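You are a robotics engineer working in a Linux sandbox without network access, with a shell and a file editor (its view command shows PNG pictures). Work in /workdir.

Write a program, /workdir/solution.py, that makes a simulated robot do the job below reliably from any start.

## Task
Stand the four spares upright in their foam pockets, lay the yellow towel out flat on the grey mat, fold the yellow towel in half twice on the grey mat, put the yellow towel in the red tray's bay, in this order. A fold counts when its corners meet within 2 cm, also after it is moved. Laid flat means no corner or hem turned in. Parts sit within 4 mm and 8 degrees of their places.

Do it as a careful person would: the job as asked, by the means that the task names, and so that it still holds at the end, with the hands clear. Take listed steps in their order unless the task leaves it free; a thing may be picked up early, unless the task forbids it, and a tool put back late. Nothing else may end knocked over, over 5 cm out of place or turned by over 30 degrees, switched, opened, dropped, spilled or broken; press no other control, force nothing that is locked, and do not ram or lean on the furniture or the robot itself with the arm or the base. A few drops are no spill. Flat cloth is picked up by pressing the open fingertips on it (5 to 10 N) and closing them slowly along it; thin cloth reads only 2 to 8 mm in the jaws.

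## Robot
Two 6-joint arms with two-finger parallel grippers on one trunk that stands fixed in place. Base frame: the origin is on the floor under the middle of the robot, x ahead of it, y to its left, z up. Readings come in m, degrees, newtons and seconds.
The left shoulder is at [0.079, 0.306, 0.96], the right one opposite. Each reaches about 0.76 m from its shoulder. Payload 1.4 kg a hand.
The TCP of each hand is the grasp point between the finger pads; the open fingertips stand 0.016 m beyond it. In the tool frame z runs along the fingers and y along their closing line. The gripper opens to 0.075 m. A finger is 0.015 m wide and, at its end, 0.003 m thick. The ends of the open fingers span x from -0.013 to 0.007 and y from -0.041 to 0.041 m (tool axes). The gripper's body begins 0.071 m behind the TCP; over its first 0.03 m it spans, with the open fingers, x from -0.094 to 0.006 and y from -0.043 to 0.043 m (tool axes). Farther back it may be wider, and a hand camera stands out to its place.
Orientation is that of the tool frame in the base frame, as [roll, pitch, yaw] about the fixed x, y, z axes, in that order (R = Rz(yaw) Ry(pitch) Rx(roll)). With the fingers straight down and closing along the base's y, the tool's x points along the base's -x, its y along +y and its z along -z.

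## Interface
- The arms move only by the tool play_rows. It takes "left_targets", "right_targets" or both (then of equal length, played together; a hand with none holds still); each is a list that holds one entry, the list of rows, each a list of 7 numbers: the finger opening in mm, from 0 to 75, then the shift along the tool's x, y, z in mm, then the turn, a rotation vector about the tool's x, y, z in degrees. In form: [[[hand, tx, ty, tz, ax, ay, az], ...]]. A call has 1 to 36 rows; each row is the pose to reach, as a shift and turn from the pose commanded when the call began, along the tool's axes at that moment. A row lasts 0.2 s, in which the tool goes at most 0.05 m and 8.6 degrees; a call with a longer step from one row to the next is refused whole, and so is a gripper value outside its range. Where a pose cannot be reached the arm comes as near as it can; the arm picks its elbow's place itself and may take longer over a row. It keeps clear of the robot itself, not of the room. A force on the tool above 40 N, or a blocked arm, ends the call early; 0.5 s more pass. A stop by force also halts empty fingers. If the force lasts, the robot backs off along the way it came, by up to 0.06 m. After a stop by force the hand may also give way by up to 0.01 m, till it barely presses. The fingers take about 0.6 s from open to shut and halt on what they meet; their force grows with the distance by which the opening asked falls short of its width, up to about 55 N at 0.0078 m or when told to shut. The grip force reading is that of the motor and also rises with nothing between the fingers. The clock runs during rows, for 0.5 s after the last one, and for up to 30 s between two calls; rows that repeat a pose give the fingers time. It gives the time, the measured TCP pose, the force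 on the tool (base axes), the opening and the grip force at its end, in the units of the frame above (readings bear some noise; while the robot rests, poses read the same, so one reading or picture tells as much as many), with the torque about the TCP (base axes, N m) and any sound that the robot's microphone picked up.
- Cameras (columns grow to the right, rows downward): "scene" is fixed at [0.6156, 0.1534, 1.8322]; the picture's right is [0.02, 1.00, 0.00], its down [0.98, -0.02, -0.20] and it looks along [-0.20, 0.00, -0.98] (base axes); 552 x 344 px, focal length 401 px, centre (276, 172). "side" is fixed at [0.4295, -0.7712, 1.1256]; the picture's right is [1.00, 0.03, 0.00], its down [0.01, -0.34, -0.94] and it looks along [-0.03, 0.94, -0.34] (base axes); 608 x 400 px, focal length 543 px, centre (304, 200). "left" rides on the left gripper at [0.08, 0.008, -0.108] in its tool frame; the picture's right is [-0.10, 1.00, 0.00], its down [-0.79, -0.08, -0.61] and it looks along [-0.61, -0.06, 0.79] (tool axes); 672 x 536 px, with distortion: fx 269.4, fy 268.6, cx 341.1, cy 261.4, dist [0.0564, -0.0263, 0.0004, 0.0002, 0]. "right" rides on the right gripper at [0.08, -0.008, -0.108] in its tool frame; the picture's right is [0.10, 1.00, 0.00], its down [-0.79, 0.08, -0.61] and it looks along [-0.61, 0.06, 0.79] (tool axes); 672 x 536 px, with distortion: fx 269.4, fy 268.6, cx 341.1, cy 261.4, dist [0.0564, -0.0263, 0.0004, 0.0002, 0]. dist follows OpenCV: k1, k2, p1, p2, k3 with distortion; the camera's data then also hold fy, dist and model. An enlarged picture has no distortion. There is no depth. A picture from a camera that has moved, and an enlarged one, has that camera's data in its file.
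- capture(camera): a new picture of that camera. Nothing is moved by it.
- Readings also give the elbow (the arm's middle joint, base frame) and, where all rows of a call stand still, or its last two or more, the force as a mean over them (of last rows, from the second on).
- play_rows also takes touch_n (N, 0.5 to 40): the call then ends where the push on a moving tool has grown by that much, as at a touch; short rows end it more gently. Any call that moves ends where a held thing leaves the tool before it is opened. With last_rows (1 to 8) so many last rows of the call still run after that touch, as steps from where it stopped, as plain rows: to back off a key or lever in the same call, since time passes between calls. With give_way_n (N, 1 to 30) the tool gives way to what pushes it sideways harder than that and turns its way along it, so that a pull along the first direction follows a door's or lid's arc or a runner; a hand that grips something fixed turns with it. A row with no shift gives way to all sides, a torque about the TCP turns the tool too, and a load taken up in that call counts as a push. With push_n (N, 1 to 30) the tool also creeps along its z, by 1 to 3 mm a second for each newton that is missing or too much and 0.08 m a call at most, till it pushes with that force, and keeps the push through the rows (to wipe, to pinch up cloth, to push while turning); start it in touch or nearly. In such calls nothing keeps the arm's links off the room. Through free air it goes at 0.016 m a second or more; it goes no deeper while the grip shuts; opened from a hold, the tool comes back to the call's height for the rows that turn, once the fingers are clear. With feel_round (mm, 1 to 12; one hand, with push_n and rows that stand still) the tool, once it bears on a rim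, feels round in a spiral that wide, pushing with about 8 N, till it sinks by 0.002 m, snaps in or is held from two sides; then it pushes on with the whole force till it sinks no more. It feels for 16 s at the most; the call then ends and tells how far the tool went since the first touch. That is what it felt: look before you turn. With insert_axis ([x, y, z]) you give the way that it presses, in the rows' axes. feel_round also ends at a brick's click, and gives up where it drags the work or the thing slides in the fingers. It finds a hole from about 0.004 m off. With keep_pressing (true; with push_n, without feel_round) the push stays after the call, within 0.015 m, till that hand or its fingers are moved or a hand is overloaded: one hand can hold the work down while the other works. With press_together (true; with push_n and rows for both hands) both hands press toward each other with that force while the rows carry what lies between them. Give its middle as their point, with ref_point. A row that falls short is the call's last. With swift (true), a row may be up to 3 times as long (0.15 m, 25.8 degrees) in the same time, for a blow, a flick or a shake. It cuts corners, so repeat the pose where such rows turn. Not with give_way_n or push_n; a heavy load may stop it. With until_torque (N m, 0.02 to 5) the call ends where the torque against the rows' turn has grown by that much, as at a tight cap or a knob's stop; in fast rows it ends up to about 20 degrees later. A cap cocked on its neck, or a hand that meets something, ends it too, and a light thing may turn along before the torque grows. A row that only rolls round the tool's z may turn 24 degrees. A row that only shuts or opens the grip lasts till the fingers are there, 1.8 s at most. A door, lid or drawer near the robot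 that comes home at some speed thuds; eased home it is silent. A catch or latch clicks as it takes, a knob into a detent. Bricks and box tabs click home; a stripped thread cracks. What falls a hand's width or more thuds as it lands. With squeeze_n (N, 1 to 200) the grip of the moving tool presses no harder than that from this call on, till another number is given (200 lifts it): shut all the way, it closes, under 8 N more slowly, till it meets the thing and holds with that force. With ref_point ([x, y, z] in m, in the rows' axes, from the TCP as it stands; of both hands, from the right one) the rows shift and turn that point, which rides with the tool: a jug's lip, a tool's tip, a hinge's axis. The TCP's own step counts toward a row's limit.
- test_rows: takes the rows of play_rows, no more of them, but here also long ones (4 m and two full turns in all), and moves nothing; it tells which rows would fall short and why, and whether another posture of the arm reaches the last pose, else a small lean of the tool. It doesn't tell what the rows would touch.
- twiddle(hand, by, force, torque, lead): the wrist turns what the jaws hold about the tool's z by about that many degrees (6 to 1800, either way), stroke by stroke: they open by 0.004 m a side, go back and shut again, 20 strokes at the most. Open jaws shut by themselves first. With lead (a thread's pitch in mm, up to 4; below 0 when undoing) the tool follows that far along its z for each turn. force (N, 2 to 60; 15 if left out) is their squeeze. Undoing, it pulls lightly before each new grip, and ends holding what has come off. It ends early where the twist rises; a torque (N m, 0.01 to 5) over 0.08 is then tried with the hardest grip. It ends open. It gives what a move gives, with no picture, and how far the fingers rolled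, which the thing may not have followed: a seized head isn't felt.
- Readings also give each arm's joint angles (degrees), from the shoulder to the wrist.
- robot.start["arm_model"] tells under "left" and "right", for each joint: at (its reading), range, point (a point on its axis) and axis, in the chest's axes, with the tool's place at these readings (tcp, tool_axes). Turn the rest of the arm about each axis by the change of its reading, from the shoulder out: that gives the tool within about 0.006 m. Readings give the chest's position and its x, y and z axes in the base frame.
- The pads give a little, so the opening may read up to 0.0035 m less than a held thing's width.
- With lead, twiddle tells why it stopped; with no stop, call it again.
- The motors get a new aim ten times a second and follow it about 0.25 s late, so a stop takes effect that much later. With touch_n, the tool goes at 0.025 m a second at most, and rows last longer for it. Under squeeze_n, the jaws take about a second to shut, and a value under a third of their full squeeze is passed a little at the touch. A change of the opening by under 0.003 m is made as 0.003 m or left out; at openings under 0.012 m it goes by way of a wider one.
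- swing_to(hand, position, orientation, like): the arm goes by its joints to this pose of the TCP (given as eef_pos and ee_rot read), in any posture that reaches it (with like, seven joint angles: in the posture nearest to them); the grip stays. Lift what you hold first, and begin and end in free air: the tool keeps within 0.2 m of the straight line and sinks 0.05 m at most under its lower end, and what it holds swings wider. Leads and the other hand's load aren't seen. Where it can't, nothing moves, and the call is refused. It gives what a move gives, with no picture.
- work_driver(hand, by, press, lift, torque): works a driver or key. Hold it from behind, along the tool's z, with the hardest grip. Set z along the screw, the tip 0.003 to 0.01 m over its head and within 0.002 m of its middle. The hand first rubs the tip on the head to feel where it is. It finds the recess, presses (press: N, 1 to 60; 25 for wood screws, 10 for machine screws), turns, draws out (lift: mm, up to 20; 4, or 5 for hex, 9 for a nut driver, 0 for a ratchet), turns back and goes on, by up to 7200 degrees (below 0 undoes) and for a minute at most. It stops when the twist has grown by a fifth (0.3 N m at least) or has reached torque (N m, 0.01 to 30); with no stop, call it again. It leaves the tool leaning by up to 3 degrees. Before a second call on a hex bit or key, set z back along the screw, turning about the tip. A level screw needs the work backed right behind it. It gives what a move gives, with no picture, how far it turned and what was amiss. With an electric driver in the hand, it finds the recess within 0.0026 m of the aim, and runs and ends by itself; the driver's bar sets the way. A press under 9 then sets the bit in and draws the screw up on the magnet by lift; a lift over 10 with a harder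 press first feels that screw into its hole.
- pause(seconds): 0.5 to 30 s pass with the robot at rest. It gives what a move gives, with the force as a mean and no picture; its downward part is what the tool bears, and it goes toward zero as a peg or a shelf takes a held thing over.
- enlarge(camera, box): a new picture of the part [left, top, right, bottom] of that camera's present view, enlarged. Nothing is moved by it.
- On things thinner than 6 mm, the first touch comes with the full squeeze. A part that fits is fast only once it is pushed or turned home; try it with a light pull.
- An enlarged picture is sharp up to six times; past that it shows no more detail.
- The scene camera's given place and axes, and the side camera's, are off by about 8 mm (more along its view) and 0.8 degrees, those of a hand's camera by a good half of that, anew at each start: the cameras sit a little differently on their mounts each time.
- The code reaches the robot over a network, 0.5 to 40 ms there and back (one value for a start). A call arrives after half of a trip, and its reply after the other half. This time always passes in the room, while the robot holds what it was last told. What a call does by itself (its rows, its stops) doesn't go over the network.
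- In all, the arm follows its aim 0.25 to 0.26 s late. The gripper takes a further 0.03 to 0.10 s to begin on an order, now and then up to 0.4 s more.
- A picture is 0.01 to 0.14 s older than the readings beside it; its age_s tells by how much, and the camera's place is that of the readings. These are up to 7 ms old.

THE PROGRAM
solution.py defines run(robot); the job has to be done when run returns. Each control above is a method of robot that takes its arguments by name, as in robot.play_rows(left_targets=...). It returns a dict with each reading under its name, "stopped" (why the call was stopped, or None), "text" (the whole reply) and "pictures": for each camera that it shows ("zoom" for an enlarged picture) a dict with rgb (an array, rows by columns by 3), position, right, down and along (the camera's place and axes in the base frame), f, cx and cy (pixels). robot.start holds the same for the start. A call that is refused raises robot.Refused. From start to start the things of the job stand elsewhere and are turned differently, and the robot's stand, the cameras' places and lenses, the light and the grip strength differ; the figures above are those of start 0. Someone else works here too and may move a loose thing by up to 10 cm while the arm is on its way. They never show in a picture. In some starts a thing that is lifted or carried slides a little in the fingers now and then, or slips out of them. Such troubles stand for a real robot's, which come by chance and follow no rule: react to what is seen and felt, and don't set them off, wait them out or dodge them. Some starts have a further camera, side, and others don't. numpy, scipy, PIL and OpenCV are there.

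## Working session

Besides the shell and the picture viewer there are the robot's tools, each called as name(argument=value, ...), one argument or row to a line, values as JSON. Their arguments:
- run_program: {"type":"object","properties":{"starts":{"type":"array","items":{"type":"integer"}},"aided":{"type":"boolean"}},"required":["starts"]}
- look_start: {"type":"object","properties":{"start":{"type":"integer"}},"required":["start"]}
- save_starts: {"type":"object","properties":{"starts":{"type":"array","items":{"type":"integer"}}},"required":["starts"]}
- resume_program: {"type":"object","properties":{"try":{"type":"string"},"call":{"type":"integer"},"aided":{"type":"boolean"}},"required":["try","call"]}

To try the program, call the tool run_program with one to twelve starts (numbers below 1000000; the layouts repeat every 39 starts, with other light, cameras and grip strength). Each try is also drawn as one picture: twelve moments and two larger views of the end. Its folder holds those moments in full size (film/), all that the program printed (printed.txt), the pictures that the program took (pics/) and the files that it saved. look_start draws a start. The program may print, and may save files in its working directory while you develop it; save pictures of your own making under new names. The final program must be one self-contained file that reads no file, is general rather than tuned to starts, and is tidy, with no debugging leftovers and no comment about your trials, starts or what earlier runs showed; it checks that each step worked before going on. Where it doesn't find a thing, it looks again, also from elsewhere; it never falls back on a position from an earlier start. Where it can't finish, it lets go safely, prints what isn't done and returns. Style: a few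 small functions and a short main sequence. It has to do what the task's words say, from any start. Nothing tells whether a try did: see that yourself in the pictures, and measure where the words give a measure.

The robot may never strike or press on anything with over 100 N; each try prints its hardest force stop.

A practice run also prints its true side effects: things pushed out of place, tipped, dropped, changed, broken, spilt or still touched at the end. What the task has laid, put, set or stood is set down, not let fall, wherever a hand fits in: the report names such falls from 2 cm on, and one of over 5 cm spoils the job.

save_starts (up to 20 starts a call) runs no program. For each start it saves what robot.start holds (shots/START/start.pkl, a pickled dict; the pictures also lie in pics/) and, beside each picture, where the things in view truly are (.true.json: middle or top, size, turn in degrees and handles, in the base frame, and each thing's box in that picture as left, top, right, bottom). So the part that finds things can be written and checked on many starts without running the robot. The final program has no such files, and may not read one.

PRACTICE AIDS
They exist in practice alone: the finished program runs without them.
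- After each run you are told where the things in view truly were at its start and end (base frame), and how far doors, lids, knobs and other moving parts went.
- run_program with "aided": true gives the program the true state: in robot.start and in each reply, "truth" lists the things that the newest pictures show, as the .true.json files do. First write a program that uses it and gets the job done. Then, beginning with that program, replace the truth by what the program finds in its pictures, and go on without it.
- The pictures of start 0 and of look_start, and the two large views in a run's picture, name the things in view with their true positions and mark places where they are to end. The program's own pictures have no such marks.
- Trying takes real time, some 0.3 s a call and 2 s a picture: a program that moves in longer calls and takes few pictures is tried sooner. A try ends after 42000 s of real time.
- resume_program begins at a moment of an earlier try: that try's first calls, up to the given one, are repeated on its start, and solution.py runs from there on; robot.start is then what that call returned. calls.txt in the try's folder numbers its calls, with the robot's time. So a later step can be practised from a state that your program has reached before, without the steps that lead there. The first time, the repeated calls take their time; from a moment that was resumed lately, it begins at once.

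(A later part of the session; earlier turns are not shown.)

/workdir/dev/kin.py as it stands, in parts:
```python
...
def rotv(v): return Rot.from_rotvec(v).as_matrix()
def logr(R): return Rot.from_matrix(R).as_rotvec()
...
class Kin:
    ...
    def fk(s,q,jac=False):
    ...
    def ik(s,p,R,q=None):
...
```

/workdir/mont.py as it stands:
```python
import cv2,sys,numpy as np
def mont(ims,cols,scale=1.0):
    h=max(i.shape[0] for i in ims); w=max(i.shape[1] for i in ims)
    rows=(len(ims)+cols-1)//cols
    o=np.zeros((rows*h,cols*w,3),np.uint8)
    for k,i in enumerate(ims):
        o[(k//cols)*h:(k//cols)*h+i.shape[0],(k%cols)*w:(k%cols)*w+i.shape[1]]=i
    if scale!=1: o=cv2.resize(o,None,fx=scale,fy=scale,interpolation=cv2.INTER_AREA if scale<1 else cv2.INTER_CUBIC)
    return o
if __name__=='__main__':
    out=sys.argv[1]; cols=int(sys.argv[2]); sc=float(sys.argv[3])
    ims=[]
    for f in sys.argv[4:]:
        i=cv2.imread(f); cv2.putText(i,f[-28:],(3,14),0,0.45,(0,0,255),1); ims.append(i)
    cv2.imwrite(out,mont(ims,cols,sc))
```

```bash
cd /workdir/dev; cat > an1.py <<'E'
import pickle,sys,numpy as np
from kin import *
np.set_printoptions(linewidth=200,suppress=True,precision=2)
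for k in map(int,sys.argv[1:]):
    s=pickle.load(open(f'../shots/{k}/start.pkl','rb')); L=pickle.load(open(f'../runs/006_start{k}/log.pkl','rb'))
    for h in ('right',):
        K=Kin(s,h); qp=None; qcp=None
        for e in L[2:]:
            r=e['rep']; q=np.radians(r[h+'_joint angles'])[[0,1,3,4,5,6]]
            p=np.array(r[h+'_eef_pos']); R=Rot.from_euler('xyz',r[h+'_ee_rot'],degrees=True).as_matrix()
            qm,_=K.ik(p,R,q); qc,err=K.ik(*e['cmd'][h],q)
            print(k,h[0],f"{e['tag']:6s} {r['t']:5.1f}",'dq',np.degrees(qm-qp).round(1) if qp is not None else '', 'lag',np.degrees(qc-qm).round(2),'e',((p-e['cmd'][h][0])*1000).round(1),'fk',((K.fk(q)[0]-p)*1000).round(1))
            qp=qm
E
python3 an1.py 0 2; python3 - <<'E'
import pickle
L=pickle.load(open('/workdir/runs/006_start0/log.pkl','rb'))
ks=set()
import glob
for f in glob.glob('/workdir/runs/006_start*/log.pkl'):
    for e in pickle.load(open(f,'rb')):
        for k,v in e['rep'].items():
            if k not in ks: ks.add(k); print(k,'=',str(v)[:150].replace('\n','|')) if not k.startswith(('left_','right_','chest')) else None
E
```

```text
0 r swing    1.9 dq  lag [ 0.09 -1.72  1.01 -2.54 -0.07 -2.57] e [-5.7 -2.1 -3.6] fk [ 0.1 -0.1 -0.3]
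0 r go       3.7 dq [ -2.7  20.7 -32.2 -11.4  -0.7  -0.2] lag [-0.33  0.99 -0.64 -0.93 -0.47  0.69] e [-5.7 -1.7  3.9] fk [ 0.3 -0.   0.1]
0 r pause    5.2 dq [-0.  -0.  -0.1 -0.  -0.1  0. ] lag [-0.29  1.01 -0.52 -0.88 -0.37  0.65] e [-5.  -1.4  4.8] fk [0.3 0.4 0.3]
0 r go       7.2 dq [ -6.7   1.6   5.8  12.    0.1 -15.6] lag [-0.35  1.5   0.78  0.72  0.66 -1.18] e [ 7.7  8.5 12.5] fk [ 0.3 -0.1  0.1]
0 r fix      7.9 dq [-0.7 -0.   5.8 -1.7  0.1 -1.2] lag [-0.31 -0.08  0.8  -1.7   0.56 -0.7 ] e [-4.1  3.1  3.9] fk [-0.3 -0.3 -0.5]
0 r fix      8.6 dq [-0.   0.6 -4.6  0.8  0.1 -0.2] lag [-0.15  1.88 -1.16  1.48  0.49 -0.37] e [2.9 4.  7.7] fk [0.  0.1 0.4]
0 r go      11.0 dq [  5.4   0.4  -5.2 -15.3   2.3 -47.4] lag [ 0.33 -1.51 -0.06 -1.06 -0.7  -1.47] e [ -5.3  -7.  -14.2] fk [ 0.5 -0.4 -0. ]
0 r dither  12.8 dq [ 0.2 -0.9 -0.3 -0.6 -0.1 -0.9] lag [ 0.09 -0.64  0.2  -0.44 -0.58 -0.53] e [-1.  -2.9 -4.7] fk [-0.2  0.2 -0.6]
0 r go      14.9 dq [-11.8  -0.    0.4 -13.5  -2.1  39.5] lag [-0.11  1.33  0.61 -0.99 -0.09  2.31] e [ 0.7 -0.8 14.4] fk [ 0.1 -0.3  0.2]
0 r pause   16.5 dq [-0.   0.   0.  -0.2  0.   1.9] lag [-0.09  1.31  0.59 -0.77 -0.1   0.44] e [ 1.3  0.5 14.6] fk [ 0.5 -0.   0.7]
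0 r go      18.4 dq [18.7 -5.8  8.2 31.9  1.  24.4] lag [ 0.11 -1.7   0.75  1.68 -0.66  1.43] e [ 8.6  1.1 -9.8] fk [0.1 0.2 0.3]
0 r fix     19.1 dq [ 0.2 -2.5  1.6  1.5 -0.2  1.4] lag [ 0.37 -1.48  0.63  0.96 -0.51  0.48] e [ 6.7 -0.9 -8.2] fk [0.2 0.2 0.4]
0 r fix     19.9 dq [ 0.1 -0.2  0.2 -0.  -0.   0.2] lag [ 0.38 -0.64 -0.31  1.04 -0.51  0.4 ] e [ 4.1 -2.6 -6.2] fk [-0.1  0.1 -0.2]
0 r go      22.1 dq [-16.3  -2.3  11.4  -6.7  -0.1 -69.2] lag [-0.21 -1.63  0.9  -0.83 -0.55 -1.9 ] e [-2.3  0.3 -5.9] fk [ 0.7 -0.  -0.1]
0 r dither  23.9 dq [-0.1 -0.5  0.8 -0.6 -0.2 -1.5] lag [-0.08 -1.1   0.06 -0.19 -0.37 -0.37] e [-2.4 -1.  -6.1] fk [ 0.3  0.  -0.2]
0 r go      25.7 dq [ -2.6  -4.2   2.  -12.   -0.4  29.7] lag [-0.42 -1.46  0.92 -1.13  0.26  1.45] e [-2.3  2.1 -5.8] fk [0.1 0.2 0.2]
0 r pause   27.2 dq [-0.1 -0.   0.1 -0.4  0.1  0.9] lag [-0.34 -1.42  0.82 -0.77  0.21  0.55] e [-1.4  2.3 -6. ] fk [-0.1 -0.5  0. ]
0 r go      28.6 dq [  6.1  15.6 -30.4  16.1  -0.   24.9] lag [ 0.24  1.73 -1.88  2.75 -0.21  2.33] e [ 6.2 -2.3  5. ] fk [-0.1  0.1 -0.2]
0 r fix     29.3 dq [ 0.3  0.2  1.5  1.3 -0.   2.2] lag [ 0.48  0.07  0.34 -0.76 -0.14  0.63] e [ 0.  -4.9  2. ] fk [ 0.4 -0.3  0. ]
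0 r fix     30.1 dq [ 0.1  0.3 -2.1  0.1 -0.1  0.2] lag [ 0.47  1.75 -1.76  1.3  -0.06  0.51] e [ 1.5 -4.1  5.8] fk [ 0.3 -0.1 -0.5]
0 r go      32.0 dq [-16.   -1.1   9.7 -28.7  -1.3  19.7] lag [-0.35 -1.27 -0.02 -1.56 -0.53  1.51] e [ -8.6   0.5 -15.2] fk [-0.2 -0.  -0.1]
0 r dither  33.8 dq [-0.1 -0.7  1.5 -2.  -0.   1.5] lag [-0.24 -0.57 -1.52  0.47 -0.5   0.05] e [ -6.    0.5 -13.9] fk [-0.   0.1 -0.6]
2 r swing    2.4 dq  lag [-0.23 -1.74  1.13 -2.87 -0.29 -2.29] e [-7.1 -1.8 -3.1] fk [-0.5  0.2  0.3]
2 r go       4.2 dq [-12.1  24.5 -29.2  -7.3  -0.  -16.8] lag [-0.21  1.34 -1.95 -0.02 -0.49 -0.93] e [-7.1 -1.3  2. ] fk [ 0.  -0.5 -0.6]
2 r pause    5.8 dq [ 0.   0.  -0.  -0.   0.1 -0.4] lag [-0.22  1.34 -1.91  0.02 -0.56 -0.55] e [-6.7 -1.6  2.1] fk [ 0.1 -0.4 -0.2]
2 r go       8.3 dq [ 20.9  -0.7  -1.7  -8.    0.4 -42. ] lag [ 0.48 -1.61 -0.53 -1.32  0.28 -1.73] e [ -7.2  -8.8 -18. ] fk [-0.5  0.1 -0.7]
2 r fix      9.2 dq [  0.2   0.8 -10.6   4.4  -0.   -1.2] lag [ 0.58  0.76  0.43  0.79  0.39 -0.3 ] e [6.7 0.3 9.7] fk [-0.  -0.1 -0.1]
2 r fix      9.9 dq [ 0.1 -1.  13.  -5.2  0.   0. ] lag [ 0.7  -2.42  1.26 -3.55  0.47 -0.1 ] e [ -7.  -11.9 -17.1] fk [-0.3 -0.3 -0.3]
2 r go      11.3 dq [-12.4  -0.6   0.3  -5.1   0.3  -7.4] lag [-0.3  -1.58 -0.26 -1.65  0.39 -0.97] e [-11.4  -0.7 -17.8] fk [0.1 0.  0.2]
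2 r dither  13.0 dq [-0.1 -0.1 -1.3 -0.9  0.  -0.6] lag [-0.17 -1.43  0.99 -0.78  0.35 -0.41] e [-1.8  2.2 -8.4] fk [ 0.2 -0.4  0.4]
2 r go      14.5 dq [  5.4 -12.1  18.4   6.7  -0.2  28.3] lag [ 0.21 -0.97  0.15  1.14 -0.8   2.38] e [ 6.7 -2.5 -5.7] fk [ 0.3  0.2 -0.2]
2 r pause   16.1 dq [ 0.  -0.2  0.2  0.2 -0.2  1.7] lag [ 0.2  -0.79 -0.03  0.93 -0.6   0.72] e [ 4.2 -1.8 -5.4] fk [-0.2 -0.2 -0.5]
2 r go      18.0 dq [  4.7   8.4  -9.8  15.4  -1.  -33.7] lag [ 0.43  1.25 -1.07  1.11  0.06 -2.02] e [ 1.1 -1.3  3.7] fk [-0.1  0.2 -0. ]
2 r fix     18.8 dq [ 0.1  0.3 -0.4  0.6 -0.1 -1.5] lag [ 0.54  1.17 -0.18 -0.19  0.12 -0.32] e [ 1.9 -2.6  7.3] fk [ 0.  -0.  -0.2]
2 r fix     19.5 dq [ 0.2  0.1  0.  -0.1  0.1  0.1] lag [ 0.55  1.35  0.13 -0.75  0.05 -0.21] e [ 2. -3. 10.] fk [-0.   0.1  0.1]
2 r go      21.4 dq [ -9.6   1.   -6.7 -27.2   0.8  11.6] lag [ 0.1   1.82 -1.6  -1.98  0.86  1.56] e [-11.   -5.1   4. ] fk [ 0.5 -0.4  0.1]
2 r dither  23.2 dq [ 0.1  2.3 -1.5 -1.8  0.1  0.9] lag [ 0.01 -0.48 -0.1  -0.21  0.7   0.7 ] e [-2.1  0.6 -5.5] fk [ 0.2 -0.5 -0.1]
2 r go      25.3 dq [-12.3   1.3  -4.8  19.   -0.1  37.9] lag [-0.07  0.68  0.07  0.88 -0.85  2.03] e [ 5.6 -2.   6.1] fk [-0.  -0.3 -0.1]
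2 r pause   26.8 dq [ 0.   0.1 -0.2  0.9 -0.3  1.4] lag [-0.07  0.56  0.24  0.02 -0.58  0.64] e [ 2.3 -1.   5.7] fk [-0.1 -0.2 -0.3]
2 r go      28.9 dq [22.9  0.2  2.4 -3.2 -0.3 -4.7] lag [ 0.38  0.9  -0.04 -0.7  -0.15 -0.66] e [ 0.8 -3.5  6.9] fk [ 0.  -0.3 -0.4]
2 r fix     29.6 dq [ 0.1  1.  -0.3 -0.1 -0.1 -0.4] lag [ 0.66  0.61  0.54 -1.59  0.01  0.07] e [ 1.2 -6.2  7. ] fk [-0.5  0.3 -0.3]
2 r fix     30.4 dq [ 0.3  0.1 -0.1 -0.1  0.   0. ] lag [ 0.59  0.91  0.01 -1.17  0.06  0.3 ] e [ 0.7 -6.   7.1] fk [-0.2  0.1 -0.2]
2 r go      32.5 dq [-13.9 -18.6  25.1  11.2  -0.9 -42.9] lag [-0.38 -1.39  0.91  0.97  0.64 -2.22] e [ 3.3  7.6 -5.8] fk [ 0.1 -0.  -0.1]
2 r dither  34.2 dq [-0.2 -0.6  1.3  1.1  0.1 -2. ] lag [-0.19 -0.78 -0.36 -0.12  0.6  -0.26] e [-4.4  1.3 -5.7] fk [ 0.  -0.2  0.2]
stopped = None
text = t: 0.0|left_eef_pos: [0.1862, 0.6269, 0.9534]|left_ee_rot: [179.2, 0.0, -179.4]|left_force: [-0.7, -0.2, -0.8]|left_wrist_torque: [0.03, 0.0, -0.01]|l
t = 0.0
arm_model = {'left': {'at': [-62.34, 20.85, 0.0, 85.88, 72.53, 90.4, -61.74], 'range': [[-148.0, 173.0], [-88.0, 118.0], [0.0, 0.0], [2.0, 175.0], [-88.0, 88.0], 
left joints allow a turn about the tool's z of = [110.0, -130.0]
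right joints allow a turn about the tool's z of = [100.0, -130.0]
left hand out of reach, approached as far as the arm can = row 2 (row 2: the arm would meet the robot's body; short by 0.008 m and 0.0 degrees)
```

```bash
cd /workdir; python3 mont.py v/a.png 5 0.5 $(ls runs/006_start0/pics/*_left.png | sed -n 2,6p) $(ls runs/006_start14/pics/*_left.png | sed -n 2,6p) $(ls runs/006_start5/pics/*_right.png | sed -n 2,6p) $(ls runs/006_start17/pics/*_right.png | sed -n 2,6p)
```

```text
(no output)
```

View /workdir/v/a.png

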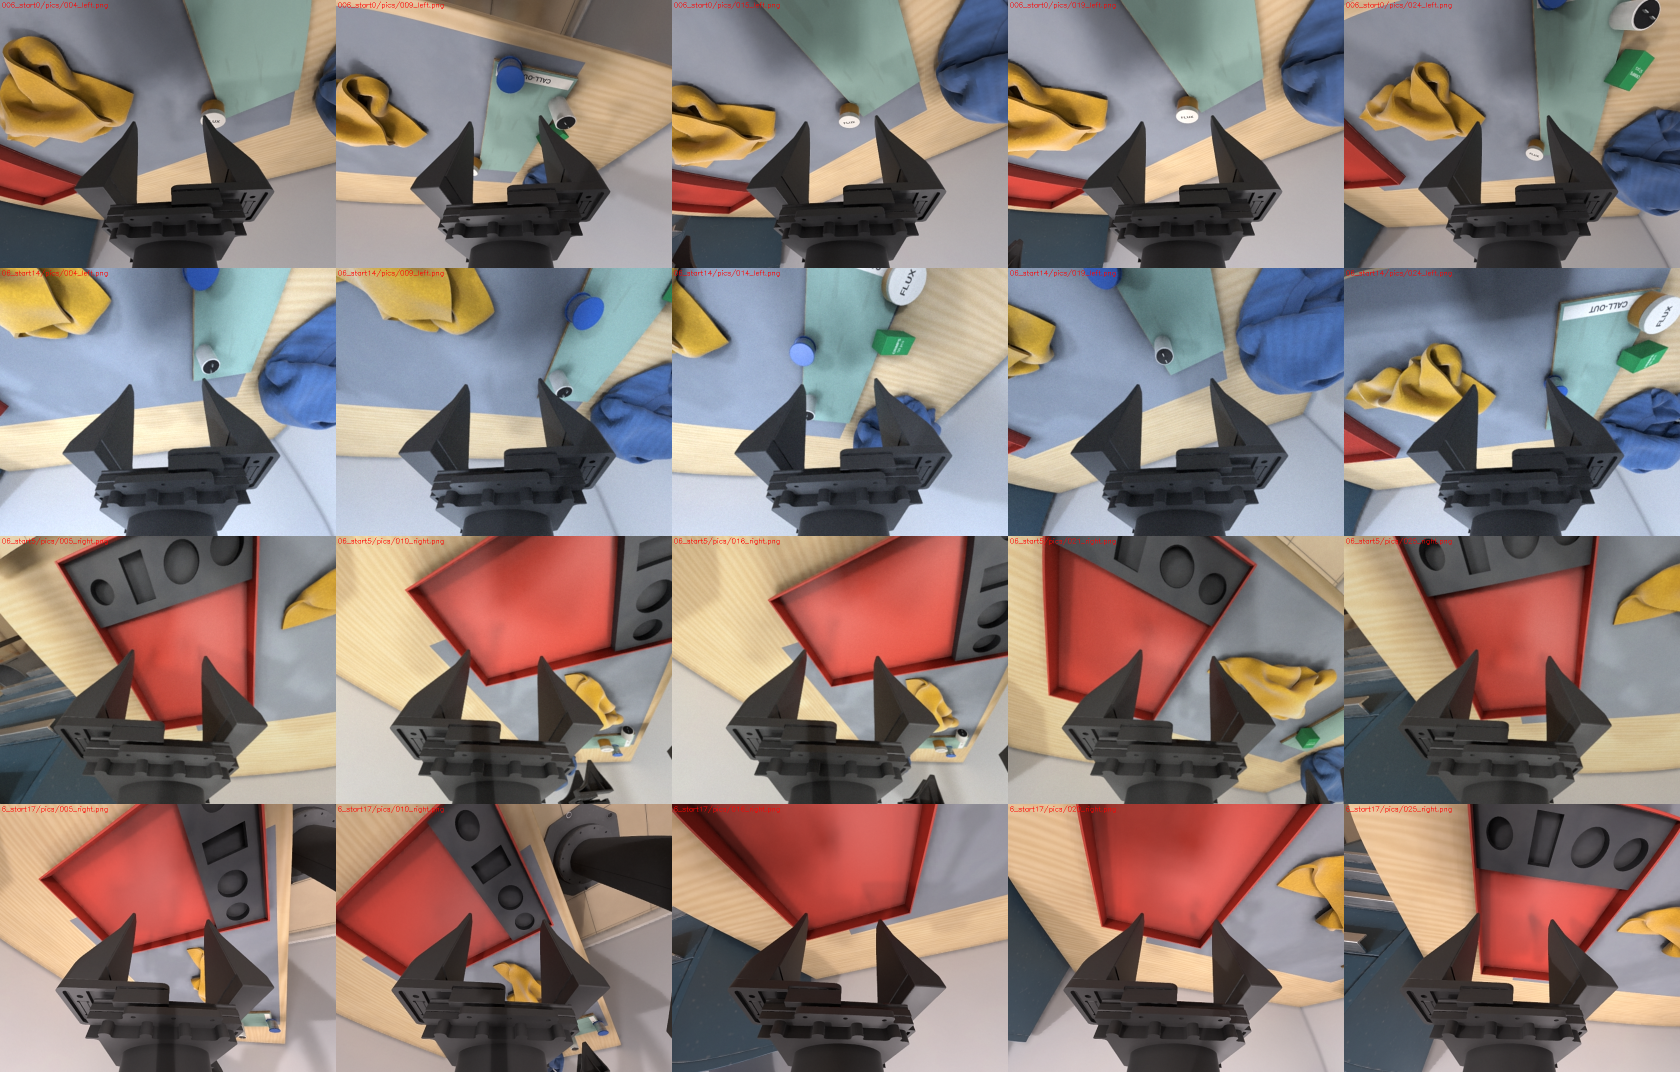

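```bash
cd /workdir/dev; cat > an2.py <<'E'
import pickle,sys,glob,numpy as np
from kin import *
np.set_printoptions(linewidth=200,suppress=True,precision=2)
import matplotlib; matplotlib.use('Agg'); import matplotlib.pyplot as plt
D=[]
for k in [0,1,5,9,14,17,2,3,4,6,7,8]:
    s=pickle.load(open(f'../shots/{k}/start.pkl','rb')); L=pickle.load(open(f'../runs/006_start{k}/log.pkl','rb'))
    if any('out of reach' in a for e in L for a in e['rep']): print('skip',k); continue
    for h in ('left','right'):
        K=Kin(s,h); qp=None
        for e in L[2:]:
            r=e['rep']; q=np.radians(r[h+'_joint angles'])[[0,1,3,4,5,6]]
            p=np.array(r[h+'_eef_pos']); R=Rot.from_euler('xyz',r[h+'_ee_rot'],degrees=True).as_matrix()
            qm,_=K.ik(p,R,q); qc,err=K.ik(*e['cmd'][h],q); J=K.fk(qm,True)[2]
            tau=-J.T@np.r_[r[h+'_force'],r[h+'_wrist_torque']]
            if qp is not None and err<1e-3: D.append((k,h=='left',e['tag'],np.degrees(qm-qp),np.degrees(qc-qm),tau,np.degrees(qm)))
            qp=qm
dq,lag,tau,q=(np.array([d[i] for d in D]) for i in (3,4,5,6)); go=np.array([d[2]=='go' for d in D])
f,ax=plt.subplots(2,6,figsize=(18,6))
for j in range(6):
    A=np.c_[np.radians(lag[:,j]),np.ones(len(lag))]; c=np.linalg.lstsq(A,tau[:,j],rcond=None)[0]
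    up=go&(dq[:,j]>3); dn=go&(dq[:,j]<-3)
    print(j,'K',c,'lag+',lag[up,j].mean().round(2),lag[up,j].std().round(2),'lag-',lag[dn,j].mean().round(2),lag[dn,j].std().round(2))
    ax[0,j].plot(dq[go,j],lag[go,j],'.',dq[~go,j],lag[~go,j],'r.',ms=3); ax[0,j].set_xlim(-25,25); ax[1,j].plot(lag[:,j],tau[:,j],'.',ms=3)
plt.tight_layout(); plt.savefig('../v/a.png',dpi=80)
E
python3 an2.py
```

```text
Traceback (most recent call last):
  File "/workdir/dev/an2.py", line 4, in <module>
    import matplotlib; matplotlib.use('Agg'); import matplotlib.pyplot as plt
    ^^^^^^^^^^^^^^^^^
ModuleNotFoundError: No module named 'matplotlib'
```

View /workdir/v/a.png

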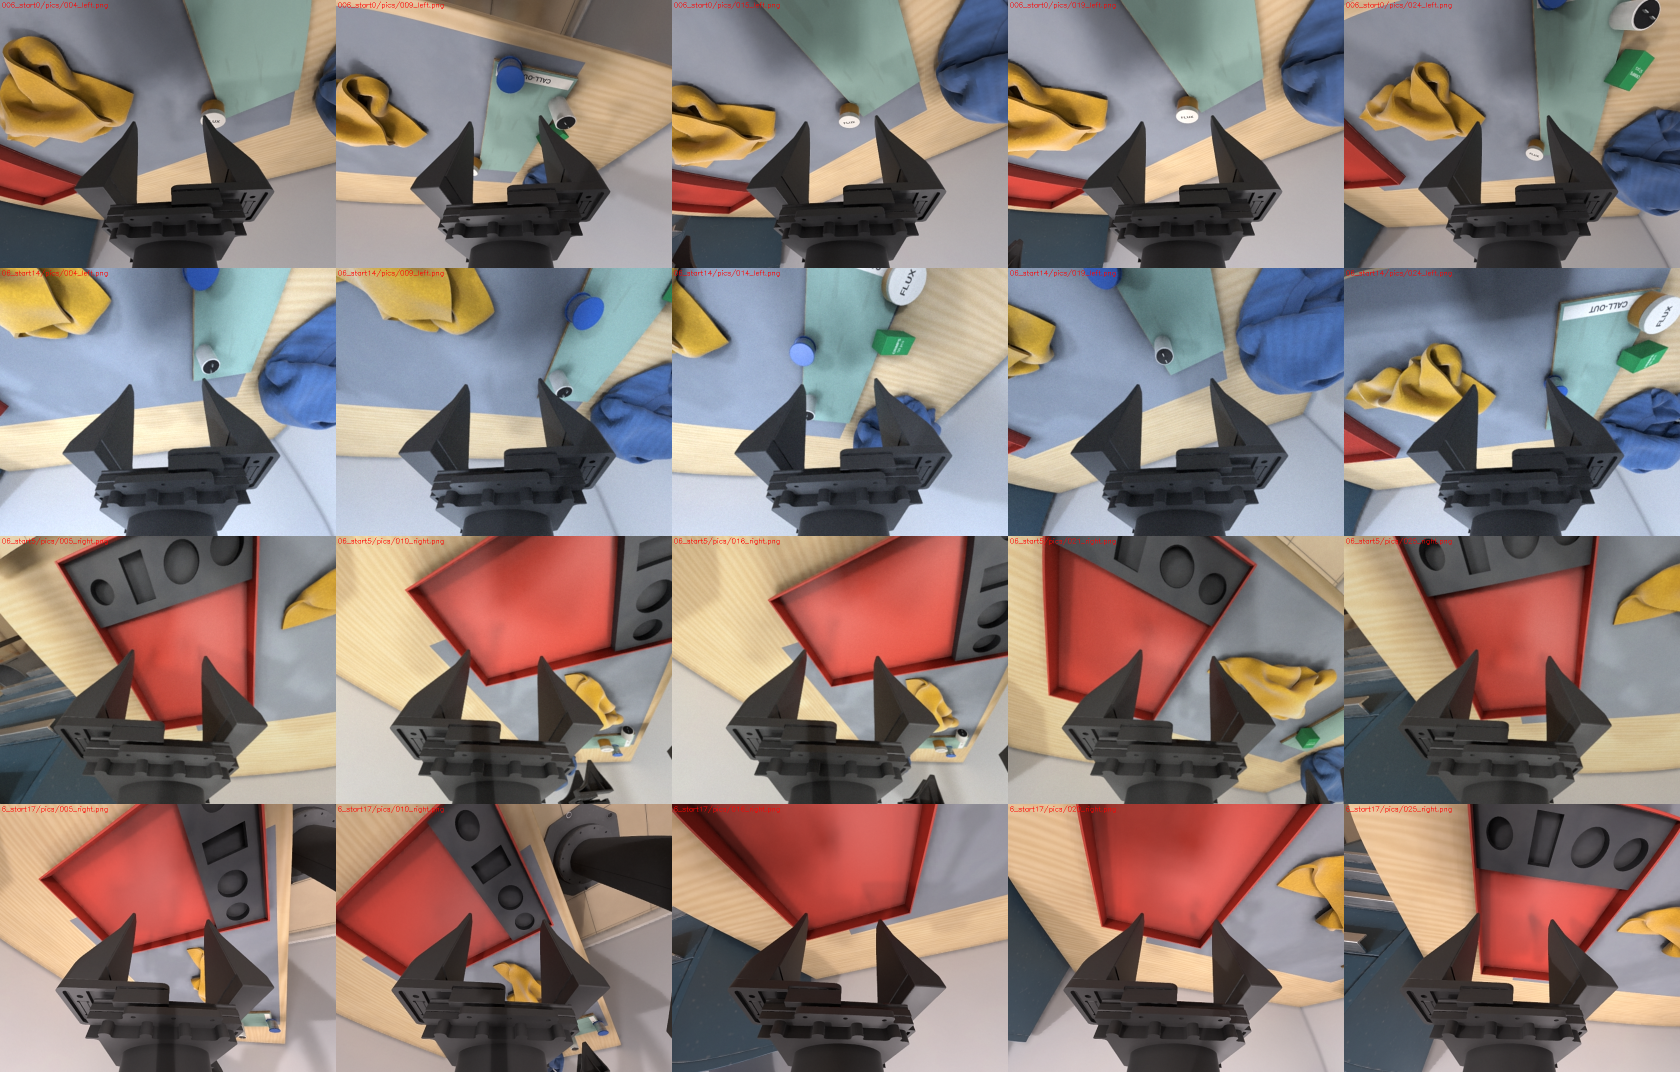

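```bash
cd /workdir/dev; sed -i '/matplotlib/d;/plt\./d;/ax\[0,j\]/d' an2.py; cat >> an2.py <<'E'
    for a,b in((-99,-15),(-15,-6),(-6,-2),(-2,-.3),(.3,2),(2,6),(6,15),(15,99)):
        m=go&(dq[:,j]>a)&(dq[:,j]<=b); m2=~go&(dq[:,j]>a)&(dq[:,j]<=b)
        print(f'   {a},{b}: go n={m.sum()} {lag[m,j].mean():.2f}±{lag[m,j].std():.2f}',f'fix n={m2.sum()} {lag[m2,j].mean():.2f}±{lag[m2,j].std():.2f}' if m2.sum()>3 else '') if m.sum()>2 and j in(1,2,3) else None
E
python3 an2.py 2>/dev/null
```

```text
skip 14
0 K [15.22 -0.01] lag+ 0.33 0.18 lag- -0.29 0.17
1 K [-14.25  -0.22] lag+ 1.28 0.27 lag- -1.36 0.33
   -99,-15: go n=31 -1.22±0.31 
   -15,-6: go n=21 -1.43±0.30 
   -6,-2: go n=22 -1.46±0.35 
   -2,-0.3: go n=12 -1.35±0.50 fix n=40 -1.04±0.42
   0.3,2: go n=16 0.58±1.27 fix n=48 0.64±0.79
   2,6: go n=13 1.22±0.35 fix n=10 -0.05±1.02
   6,15: go n=28 1.23±0.20 
   15,99: go n=43 1.32±0.28 
2 K [62.73  0.01] lag+ 0.77 0.39 lag- -1.23 0.46
   -99,-15: go n=56 -1.29±0.45 
   -15,-6: go n=21 -1.17±0.36 
   -6,-2: go n=11 -0.99±0.56 fix n=9 -1.19±0.85
   -2,-0.3: go n=9 -0.74±0.65 fix n=71 -0.63±0.78
   0.3,2: go n=8 0.12±0.84 fix n=56 0.28±0.55
   2,6: go n=21 0.62±0.51 
   6,15: go n=26 0.80±0.42 
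   15,99: go n=42 0.81±0.29 
3 K [-18.45  -0.18] lag+ 1.31 0.56 lag- -1.12 0.53
   -99,-15: go n=30 -1.42±0.48 
   -15,-6: go n=40 -1.01±0.38 
   -6,-2: go n=27 -0.64±0.83 fix n=4 -1.09±1.55
   -2,-0.3: go n=7 -0.33±1.00 fix n=69 -0.44±0.51
   0.3,2: go n=12 0.30±0.76 fix n=90 0.28±0.62
   2,6: go n=15 1.09±0.40 fix n=5 0.42±1.09
   6,15: go n=40 1.21±0.45 
   15,99: go n=22 1.58±0.70 
4 K [3.23 0.  ] lag+ nan nan lag- nan nan
5 K [ 1.38 -0.  ] lag+ 1.59 0.64 lag- -1.61 0.68
```

```bash
cd /workdir/dev; cat > mot.py <<'E'
import numpy as np, pickle, time
from kin import *
DOWN=np.diag([-1,1,-1.]); UP=np.array([0,0,1.])
SLACK=np.radians([0.3,1.25,0.95,0.8,0.5,0.5]); STIFF=np.array([80,80,80,10,10,10.])
def ori(yaw=0,tilt=0,roll=0):
    return rotv([0,0,np.radians(yaw)])@rotv([0,-np.radians(tilt),0])@DOWN@rotv([0,0,np.radians(roll)])
def unit(v): return np.asarray(v,float)/np.linalg.norm(v)
LOG=open('log.txt','a',buffering=1) if __name__!='__main__' else None
def say(*a): print(*a,file=LOG)
class Arm(Kin):
    def __init__(s,start,side):
        super().__init__(start,side); s.side=side; s.read(start); s.cmd=s.pose; s.aim=s.pose
        s.open=75. if s.width>0.07 else (0. if start[side+'_gripper_force']>5 else s.width*1000)
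        s.extra=np.zeros(6); s.bias=np.radians([0,0,-0.2,0,0,0])
    def read(s,r):
        h=s.side; s.pose=np.array(r[h+'_eef_pos']),Rot.from_euler('xyz',r[h+'_ee_rot'],degrees=True).as_matrix()
        s.q=s.ik(*s.pose,np.radians(r[h+'_joint angles'])[[0,1,3,4,5,6]])[0]
        s.width=r[h+'_grip_width']; s.force=np.array(r.get(h+'_mean force',r[h+'_force']))
    def plan(s,path,push):
        lag=s.ik(*s.cmd,s.q)[0]-s.q-s.extra-s.bias
        top=SLACK*[2,1.6,1.6,1.3,1.5,1.3]; lag=np.clip(lag,-top,top)
        lo,hi=np.minimum(-SLACK,lag),np.maximum(SLACK,lag); q=s.q; out=[]
        for (p,R),f in zip(path,push):
            qn,err=s.ik(p,R,q)
            if err>0.003: say('UNREACHABLE',s.side,p,round(err,4))
            lag=np.clip(lag+12*(qn-q),lo,hi); q=qn
            extra=s.fk(q,True)[2][:3].T@f/STIFF
            out.append((s.fk(np.clip(q+lag+extra+s.bias,s.rng[:,0]+0.01,s.rng[:,1]-0.01)),extra,lag))
        return out
class Bot:
    def __init__(s,robot):
        s.r=robot; s.last=robot.start; s.arm={h:Arm(robot.start,h) for h in('left','right')} if 'arm_model' in robot.start else None
        s.log=[]; s.sc=robot.start['pictures'].get('scene'); s.truth={t['name']:t for t in robot.start.get('truth',[])}
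    def pose(s,h): return s.arm[h].pose
    def show(s,tag,hs=('left','right')):
        for h in hs:
            a=s.arm[h]; p,R=a.pose; c,C=a.aim; l=s.last
            say(f"{tag} t={l['t']} {h} p={p} e={np.round((p-c)*1000,1)} r={np.degrees(logr(R@C.T)).round(1)} F={a.force} w={a.width} g={l[h+'_gripper_force']}",(l['stopped'] or '')[:70],[v for k,v in l.items() if 'out of reach' in k] or '')
    def play(s,paths,grips=None,push=None,**opt):
        n=len(next(iter(paths.values()))); plans={}
        for h,path in paths.items():
            f=push.get(h,np.zeros(3)) if push else np.zeros(3)
            plans[h]=s.arm[h].plan(path,np.broadcast_to(f,(n,3)))
        G={h:list(grips[h]) if grips and h in grips else [s.arm[h].open]*n for h in paths}
        seq={h:[] for h in paths}
        for i in range(n):
            prev={h:(plans[h][i-1][0] if i else s.arm[h].cmd) for h in paths}
            m=max(max(np.linalg.norm(plans[h][i][0][0]-prev[h][0])/0.049,np.degrees(np.linalg.norm(logr(plans[h][i][0][1].T@prev[h][1])))/8.4) for h in paths)
            for h in paths: seq[h]+=[(c,G[h][i]) for c in s.line(prev[h],plans[h][i][0],max(1,int(np.ceil(m))))]
        n=len(next(iter(seq.values())))
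        for a in range(0,n,36):
            args={}
            for h in paths:
                p0,R0=s.arm[h].cmd
                args[h+'_targets']=[[[float(g),*map(float,R0.T@(p-p0)*1000),*map(float,np.degrees(logr(R0.T@R)))] for (p,R),g in seq[h][a:a+36]]]
            s.last=s.r.play_rows(**args,**opt)
            for A in s.arm.values(): A.read(s.last)
            for h in paths:
                A=s.arm[h]; A.cmd,A.open=seq[h][a:a+36][-1]; A.aim=paths[h][-1]; A.extra=plans[h][-1][1]
                if s.last['stopped']: A.cmd=A.pose; A.extra=np.zeros(6)
                elif any(k.startswith(h+' hand out of reach') for k in s.last): A.cmd=A.fk(A.q+plans[h][-1][2]); A.extra=np.zeros(6); say('SHORT',[v for k,v in s.last.items() if 'out of reach' in k])
            s.log.append({h:dict(cmd=A.cmd,aim=A.aim,q=A.q,extra=A.extra,F=A.force,T=s.last[h+'_wrist_torque'],moved=h in paths,t=s.last['t']) for h,A in s.arm.items()})
            pickle.dump(s.log,open('log.pkl','wb'))
            if s.last['stopped']: say('STOP',s.last['stopped']); break
        return s.last
    def line(s,a,b,n):
        w=logr(a[1].T@b[1])
        return [(a[0]+(b[0]-a[0])*k/n,a[1]@rotv(w*k/n)) for k in range(1,n+1)]
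    def route(s,ways,step=0.035,turn=7):
        cur={h:s.arm[h].pose for h in ways}; out={h:[] for h in ways}
        for i in range(len(next(iter(ways.values())))):
            g={h:(np.array(w[i][0],float),(s.arm[h].aim[1] if i==0 else cur[h][1]) if w[i][1] is None else w[i][1]) for h,w in ways.items()}
            n=max(max(np.linalg.norm(g[h][0]-cur[h][0])/step,np.degrees(np.linalg.norm(logr(g[h][1].T@cur[h][1])))/turn) for h in g)
            for h in g: out[h]+=s.line(cur[h],g[h],max(1,int(np.ceil(n))))
            cur=g
        return out
    def go(s,step=0.035,grip=None,turn=7,**kw):
        ways={h:kw.pop(h) for h in('left','right') if h in kw}
        ways={h:(w if isinstance(w,list) else [w]) for h,w in ways.items()}
        if grip is not None:
            for h in ways: s.arm[h].open=grip
        return s.play(s.route(ways,step,turn),**kw)
    def fix(s,hs,tol=0.0015,n=2):
        for _ in range(n):
            g={h:s.arm[h].aim for h in hs if np.linalg.norm(s.arm[h].aim[0]-s.arm[h].pose[0])>tol}
            if not g: break
            s.go(**g); s.show('  fix',g)
    def grip(s,hs,w,n=1,**opt):
        args={h+'_targets':[[[float(s.arm[h].open+(w-s.arm[h].open)*k/n),0,0,0,0,0,0] for k in range(1,n+1)]] for h in hs}
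        s.last=s.r.play_rows(**args,**opt)
        for A in s.arm.values(): A.read(s.last)
        for h in hs:
            A=s.arm[h]; A.open=w
            if s.last['stopped']: A.cmd=A.pose; A.extra=np.zeros(6); say('STOP',s.last['stopped'])
    def cap(s,c):
        r=s.r.capture(camera=c); s.truth={t['name']:t for t in r.get('truth',[])}
        return r['pictures'][c]
    def zoom(s,X,half):
        sc=s.sc
        d=np.asarray(X)-sc['position']; z=d@sc['along']; u=sc['cx']+sc['f']*(d@sc['right'])/z; v=sc['cy']+sc['f']*(d@sc['down'])/z
        h=half*sc['f']/z
        r=s.r.enlarge(camera='scene',box=[int(max(0,u-h)),int(max(0,v-h)),int(min(552,u+h)),int(min(344,v+h))]); s.truth={t['name']:t for t in r.get('truth',[])}
        return r['pictures']['zoom']
def which(robot):
    import glob,json
    f=robot.start['pictures']['scene']['position']
    for d in glob.glob('/workdir/shots/*/pics/000_scene.json'):
        if np.allclose(json.load(open(d))['position'],f,atol=1e-4): return int(d.split('/')[3])
def pinch(b,goals,w=30,force=7,z=0.737,n=4):
    hs=list(goals); T={h:(np.r_[p[:2],z]-R[:,2]*0.016,R) for h,(p,R) in goals.items()}
    b.go(**{h:[(p+[0,0,0.05],R),(p+[0,0,0.018],R)] for h,(p,R) in T.items()},grip=w); b.show('over',hs); b.fix(hs,0.003,1)
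    b.go(**{h:(p+[0,0,0.003],R) for h,(p,R) in T.items()},step=0.008); b.show('down',hs)
    if force:
        b.play({h:[b.arm[h].aim]*2 for h in hs},push={h:np.array([[0,0,-force/2],[0,0,-force]]) for h in hs}); b.show('press',hs)
    for h in hs: b.cap(h)
    b.grip(hs,0,n); b.show('shut',hs)
    if b.last['stopped']: b.grip(hs,0,1); b.show('shut2',hs)
def towel(b,tag=''):
    b.cap('scene'); t=b.truth['yellow towel']; C=np.array(t['own_corners'])
    say('TOWEL',tag,C.tolist(),t['lies_open'],t['top_z'],[round(float(np.linalg.norm(C[i]-C[i-1])),3) for i in range(4)])
    return C
E
cd ..; cat > solution.py <<'E'
import sys; sys.path.insert(0,'/workdir/dev')
from mot import *
def run(robot):
    b=Bot(robot); T=dict(b.truth); k=which(robot)
    t0=time.time(); L,Rr=b.arm['left'],b.arm['right']
    C=np.array(T['yellow towel']['own_corners']); M=np.array(T['grey mat']['top'])
    b.go(left=([0.25,0.42,0.92],ori(0,10)),right=([0.30,-0.1,0.90],ori(30,5)))
    if k==1:
        for p,R in (([0.30,-0.02],ori(45,0)),([0.58,-0.02],ori(28,28))):
            p=np.r_[p,0.737]-0.016*R[:,2]
            b.go(right=[(p+[0,0,0.05],R),(p+[0,0,0.015],R)],grip=30); b.show('over',['right']); b.fix(['right'],0.001,3)
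            for dz in (0.008,0.003,0.0):
                b.go(right=(p+[0,0,dz],R)); b.show('down',['right'])
            for f in (2,5,8,12):
                b.play({'right':[Rr.aim]*3},push={'right':[0,0,-f]}); b.show(f'press{f}',['right'])
            b.go(right=(p+[0,0,0.1],R)); b.show('up',['right'])
        return
    pinch(b,{'right':(C[2]+[-0.008,0.010,0],ori(45,0 if M[0]<0.4 else 10))},30)
    b.go(right=(Rr.aim[0]+[0,0,0.03],None)); b.show('lift',['right']); b.cap('right')
    if k==9:
        b.go(right=([0.36,0.08,1.18],ori(45,60))); b.show('up'); b.cap('side'); towel(b); b.cap('right')
        b.go(left=([0.25,0.32,0.98],ori(-65,50)));b.cap('left')
        b.go(left=([0.25,0.45,0.95],ori(0,10)))
        b.go(right=[([0.36,0.24,1.15],ori(55,60)),([0.36,-0.06,0.77],ori(45,10))]); b.cap('side'); towel(b); b.zoom([0.36,0.1,0.735],0.22)
    else:
        C=towel(b)
        if k==12: pinch(b,{'left':(C[3]+[-0.004,-0.010,0],ori(-20,0))},25,force=0,z=0.750)
        if k==19: pinch(b,{'left':(C[3]+[-0.004,-0.008,0],ori(-30,0,-60))},25,force=0,z=0.750)
        if k==5: pinch(b,{'left':(C[3]+[-0.004,-0.008,0],ori(-10,0))},22,force=3,z=0.742)
        b.go(left=(L.aim[0]+[0,0,0.06],None)); b.show('lift',['left']); b.cap('left'); towel(b)
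        y=M[1]-0.02; x=M[0]+0.1
        b.go(left=([x,y+0.125,1.06],ori(-20,45)),right=([x,y-0.125,1.06],ori(30,45))); b.show('up'); b.cap('side'); towel(b); b.cap('left');b.cap('right')
        b.go(left=([x,y+0.14,1.06],None),right=([x,y-0.14,1.06],None)); b.show('up'); towel(b)
        x=M[0]-0.17
        b.go(left=([x,y+0.14,0.765],ori(-20,10)),right=([x,y-0.14,0.765],ori(30,10))); b.show('down'); b.cap('side'); towel(b); b.zoom([x+0.15,y,0.735],0.22)
    say(time.time()-t0)
E
```

```text
(no output)
```

run_program(
  starts=[1,9,12,19,5],
  aided=true,
)

```text
start 1: the program ran to its end; ended at 27 s after 24 calls; force stops 0; side effects: none; picture: runs/007_start1/film.png
truly, at the start (base frame, m): small solder reel middle [0.298, 0.396, 0.761], turned -142.0 degrees; flux jar middle [0.591, 0.357, 0.757], turned -177.0 degrees; crimp box middle [0.485, 0.395, 0.76], turned -100.0 degrees; white run capacitor middle [0.586, 0.46, 0.772], turned -178.0 degrees; yellow towel middle [0.426, 0.121, 0.758], its own corners [[0.442, 0.208, 0.738], [0.499, 0.115, 0.739], [0.462, -0.029, 0.738], [0.478, 0.184, 0.765]], 26% lying open; grey mat top [0.49, 0.135, 0.735], turned -90.0 degrees; red tray's bay top [0.507, -0.195, 0.739], turned -90.0 degrees; red call-out tray middle [0.465, -0.195, 0.75], turned -90.0 degrees; narrow spares board middle [0.445, 0.432, 0.739], turned -88.0 degrees
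truly, at the end (base frame, m): small solder reel middle [0.298, 0.396, 0.761], turned -142.0 degrees; flux jar middle [0.591, 0.357, 0.757], turned -177.0 degrees; crimp box middle [0.485, 0.395, 0.76], turned -100.0 degrees; white run capacitor middle [0.586, 0.46, 0.772], turned -178.0 degrees; yellow towel middle [0.426, 0.121, 0.758], its own corners [[0.442, 0.208, 0.738], [0.499, 0.115, 0.739], [0.462, -0.029, 0.738], [0.478, 0.184, 0.765]], 26% lying open; grey mat top [0.49, 0.135, 0.735], turned -90.0 degrees; red tray's bay top [0.507, -0.195, 0.739], turned -90.0 degrees; narrow spares board middle [0.445, 0.432, 0.739], turned -88.0 degrees; red call-out tray middle [0.465, -0.195, 0.75], turned -90.0 degrees; blue t-shirt middle [0.626, 0.617, 0.781], its own corners (two of the hem, then the upper outer ends) [[0.669, 0.715, 0.737], [0.65, 0.683, 0.736], [0.586, 0.714, 0.766], [0.6, 0.713, 0.739]], the middle of its top edge [0.605, 0.558, 0.814], 12% lying open

start 9: the program ran to its end; ended at 22 s after 20 calls; force stops 0; side effects: co towel is still touched; picture: runs/007_start9/film.png
truly, at the start (base frame, m): small solder reel middle [0.246, 0.474, 0.761], turned 13.0 degrees; flux jar middle [0.343, 0.463, 0.761], turned 143.0 degrees; crimp box middle [0.494, 0.369, 0.76], turned 7.0 degrees; white run capacitor middle [0.373, 0.39, 0.772], turned -50.0 degrees; yellow towel middle [0.326, 0.121, 0.758], its own corners [[0.342, 0.208, 0.738], [0.399, 0.115, 0.739], [0.362, -0.029, 0.738], [0.378, 0.184, 0.765]], 26% lying open; grey mat top [0.39, 0.135, 0.735], turned -90.0 degrees; red tray's bay top [0.407, -0.195, 0.739], turned -90.0 degrees; narrow spares board middle [0.339, 0.429, 0.739], turned -89.0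 degrees; red call-out tray middle [0.365, -0.195, 0.75], turned -90.0 degrees
truly, at the end (base frame, m): small solder reel middle [0.246, 0.474, 0.761], turned 13.0 degrees; flux jar middle [0.343, 0.463, 0.761], turned 143.0 degrees; crimp box middle [0.494, 0.369, 0.76], turned 7.0 degrees; white run capacitor middle [0.373, 0.39, 0.772], turned -50.0 degrees; yellow towel middle [0.321, 0.108, 0.751], its own corners [[0.342, 0.208, 0.738], [0.399, 0.115, 0.741], [0.37, -0.04, 0.738], [0.377, 0.156, 0.783]], 30% lying open; grey mat top [0.39, 0.135, 0.735], turned -90.0 degrees; red tray's bay top [0.407, -0.195, 0.739], turned -90.0 degrees; narrow spares board middle [0.339, 0.429, 0.739], turned -89.0 degrees; red call-out tray middle [0.365, -0.195, 0.75], turned -90.0 degrees; blue t-shirt middle [0.526, 0.617, 0.781], its own corners (two of the hem, then the upper outer ends) [[0.569, 0.715, 0.737], [0.55, 0.683, 0.736], [0.486, 0.714, 0.766], [0.5, 0.713, 0.739]], the middle of its top edge [0.505, 0.558, 0.814], 12% lying open

start 12: the program ran to its end; ended at 28 s after 29 calls; force stops 0; side effects: co towel is still touched; picture: runs/007_start12/film.png
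truly, at the start (base frame, m): small solder reel middle [0.329, 0.34, 0.757], turned 164.0 degrees; flux jar middle [0.217, 0.479, 0.761], turned 115.0 degrees; crimp box middle [0.342, 0.489, 0.758], turned 3.0 degrees; white run capacitor middle [0.292, 0.424, 0.772], turned -178.0 degrees; yellow towel middle [0.326, 0.121, 0.758], its own corners [[0.342, 0.208, 0.738], [0.399, 0.115, 0.739], [0.362, -0.029, 0.738], [0.378, 0.184, 0.765]], 26% lying open; grey mat top [0.39, 0.135, 0.735], turned -90.0 degrees; red tray's bay top [0.407, -0.195, 0.739], turned -90.0 degrees; narrow spares board middle [0.363, 0.417, 0.739], turned -91.0 degrees; red call-out tray middle [0.365, -0.195, 0.75], turned -90.0 degrees; blue t-shirt middle [0.526, 0.617, 0.781], its own corners (two of the hem, then the upper outer ends) [[0.569, 0.715, 0.737], [0.55, 0.683, 0.736], [0.486, 0.714, 0.766], [0.5, 0.713, 0.739]], the middle of its top edge [0.505, 0.558, 0.814], 12% lying open
truly, at the end (base frame, m): small solder reel middle [0.329, 0.34, 0.757], turned 164.0 degrees; flux jar middle [0.217, 0.479, 0.761], turned 115.0 degrees; crimp box middle [0.342, 0.489, 0.758], turned 3.0 degrees; white run capacitor middle [0.292, 0.424, 0.772], turned -178.0 degrees; yellow towel middle [0.376, 0.223, 0.752], its own corners [[0.34, 0.255, 0.738], [0.4, 0.17, 0.737], [0.416, 0.309, 0.738], [0.236, 0.252, 0.749]], 33% lying open; grey mat top [0.39, 0.135, 0.735], turned -90.0 degrees; red tray's bay top [0.407, -0.195, 0.739], turned -90.0 degrees; red call-out tray middle [0.365, -0.195, 0.75], turned -90.0 degrees; narrow spares board middle [0.363, 0.417, 0.739], turned -91.0 degrees

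start 19: the program ran to its end; ended at 33 s after 29 calls; force stops 0; side effects: none; picture: runs/007_start19/film.png
truly, at the start (base frame, m): small solder reel middle [0.441, 0.374, 0.761], turned -160.0 degrees; flux jar middle [0.205, 0.498, 0.757], turned 9.0 degrees; crimp box middle [0.275, 0.359, 0.76], turned 126.0 degrees; white run capacitor middle [0.436, 0.461, 0.772], turned -180.0 degrees; yellow towel middle [0.326, 0.121, 0.758], its own corners [[0.342, 0.208, 0.738], [0.399, 0.115, 0.739], [0.362, -0.029, 0.738], [0.378, 0.184, 0.765]], 26% lying open; grey mat top [0.39, 0.135, 0.735], turned -90.0 degrees; red tray's bay top [0.407, -0.195, 0.739], turned -90.0 degrees; narrow spares board middle [0.344, 0.423, 0.739], turned -88.0 degrees; red call-out tray middle [0.365, -0.195, 0.75], turned -90.0 degrees; blue t-shirt middle [0.526, 0.617, 0.781], its own corners (two of the hem, then the upper outer ends) [[0.569, 0.715, 0.737], [0.55, 0.683, 0.736], [0.486, 0.714, 0.766], [0.5, 0.713, 0.739]], the middle of its top edge [0.505, 0.558, 0.814], 12% lying open
truly, at the end (base frame, m): small solder reel middle [0.441, 0.374, 0.761], turned -160.0 degrees; flux jar middle [0.205, 0.498, 0.757], turned 9.0 degrees; crimp box middle [0.275, 0.359, 0.76], turned 126.0 degrees; white run capacitor middle [0.436, 0.461, 0.772], turned -180.0 degrees; yellow towel middle [0.327, 0.121, 0.755], its own corners [[0.345, 0.216, 0.738], [0.399, 0.116, 0.738], [0.365, -0.032, 0.738], [0.374, 0.188, 0.754]], 28% lying open; grey mat top [0.39, 0.135, 0.735], turned -90.0 degrees; red tray's bay top [0.407, -0.195, 0.739], turned -90.0 degrees; red call-out tray middle [0.365, -0.195, 0.75], turned -90.0 degrees; narrow spares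 board middle [0.344, 0.423, 0.739], turned -88.0 degrees

start 5: the program ran to its end; ended at 30 s after 30 calls; force stops 0; side effects: co towel is still touched; picture: runs/007_start5/film.png
truly, at the start (base frame, m): small solder reel middle [0.292, 0.507, 0.761], turned -57.0 degrees; flux jar middle [0.33, 0.438, 0.761], turned -159.0 degrees; crimp box middle [0.475, 0.397, 0.76], turned -56.0 degrees; white run capacitor middle [0.261, 0.363, 0.75], turned 2.0 degrees; yellow towel middle [0.376, 0.171, 0.758], its own corners [[0.392, 0.258, 0.738], [0.449, 0.165, 0.739], [0.412, 0.021, 0.738], [0.428, 0.234, 0.765]], 26% lying open; grey mat top [0.44, 0.185, 0.735], turned -90.0 degrees; red tray's bay top [0.457, -0.145, 0.739], turned -90.0 degrees; narrow spares board middle [0.391, 0.461, 0.739], turned -91.0 degrees; red call-out tray middle [0.415, -0.145, 0.75], turned -90.0 degrees; blue t-shirt middle [0.576, 0.667, 0.781], its own corners (two of the hem, then the upper outer ends) [[0.619, 0.765, 0.737], [0.6, 0.733, 0.736], [0.536, 0.764, 0.766], [0.55, 0.763, 0.739]], the middle of its top edge [0.555, 0.608, 0.814], 12% lying open
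truly, at the end (base frame, m): small solder reel middle [0.292, 0.507, 0.761], turned -57.0 degrees; flux jar middle [0.33, 0.438, 0.761], turned -159.0 degrees; crimp box middle [0.475, 0.397, 0.76], turned -56.0 degrees; white run capacitor middle [0.261, 0.363, 0.75], turned 2.0 degrees; yellow towel middle [0.421, 0.271, 0.751], its own corners [[0.386, 0.311, 0.738], [0.468, 0.208, 0.738], [0.454, 0.365, 0.739], [0.276, 0.303, 0.761]], 35% lying open; grey mat top [0.44, 0.185, 0.735], turned -90.0 degrees; red tray's bay top [0.457, -0.145, 0.739], turned -90.0 degrees; red call-out tray middle [0.415, -0.145, 0.75], turned -90.0 degrees; narrow spares board middle [0.391, 0.461, 0.739], turned -91.0 degrees
```

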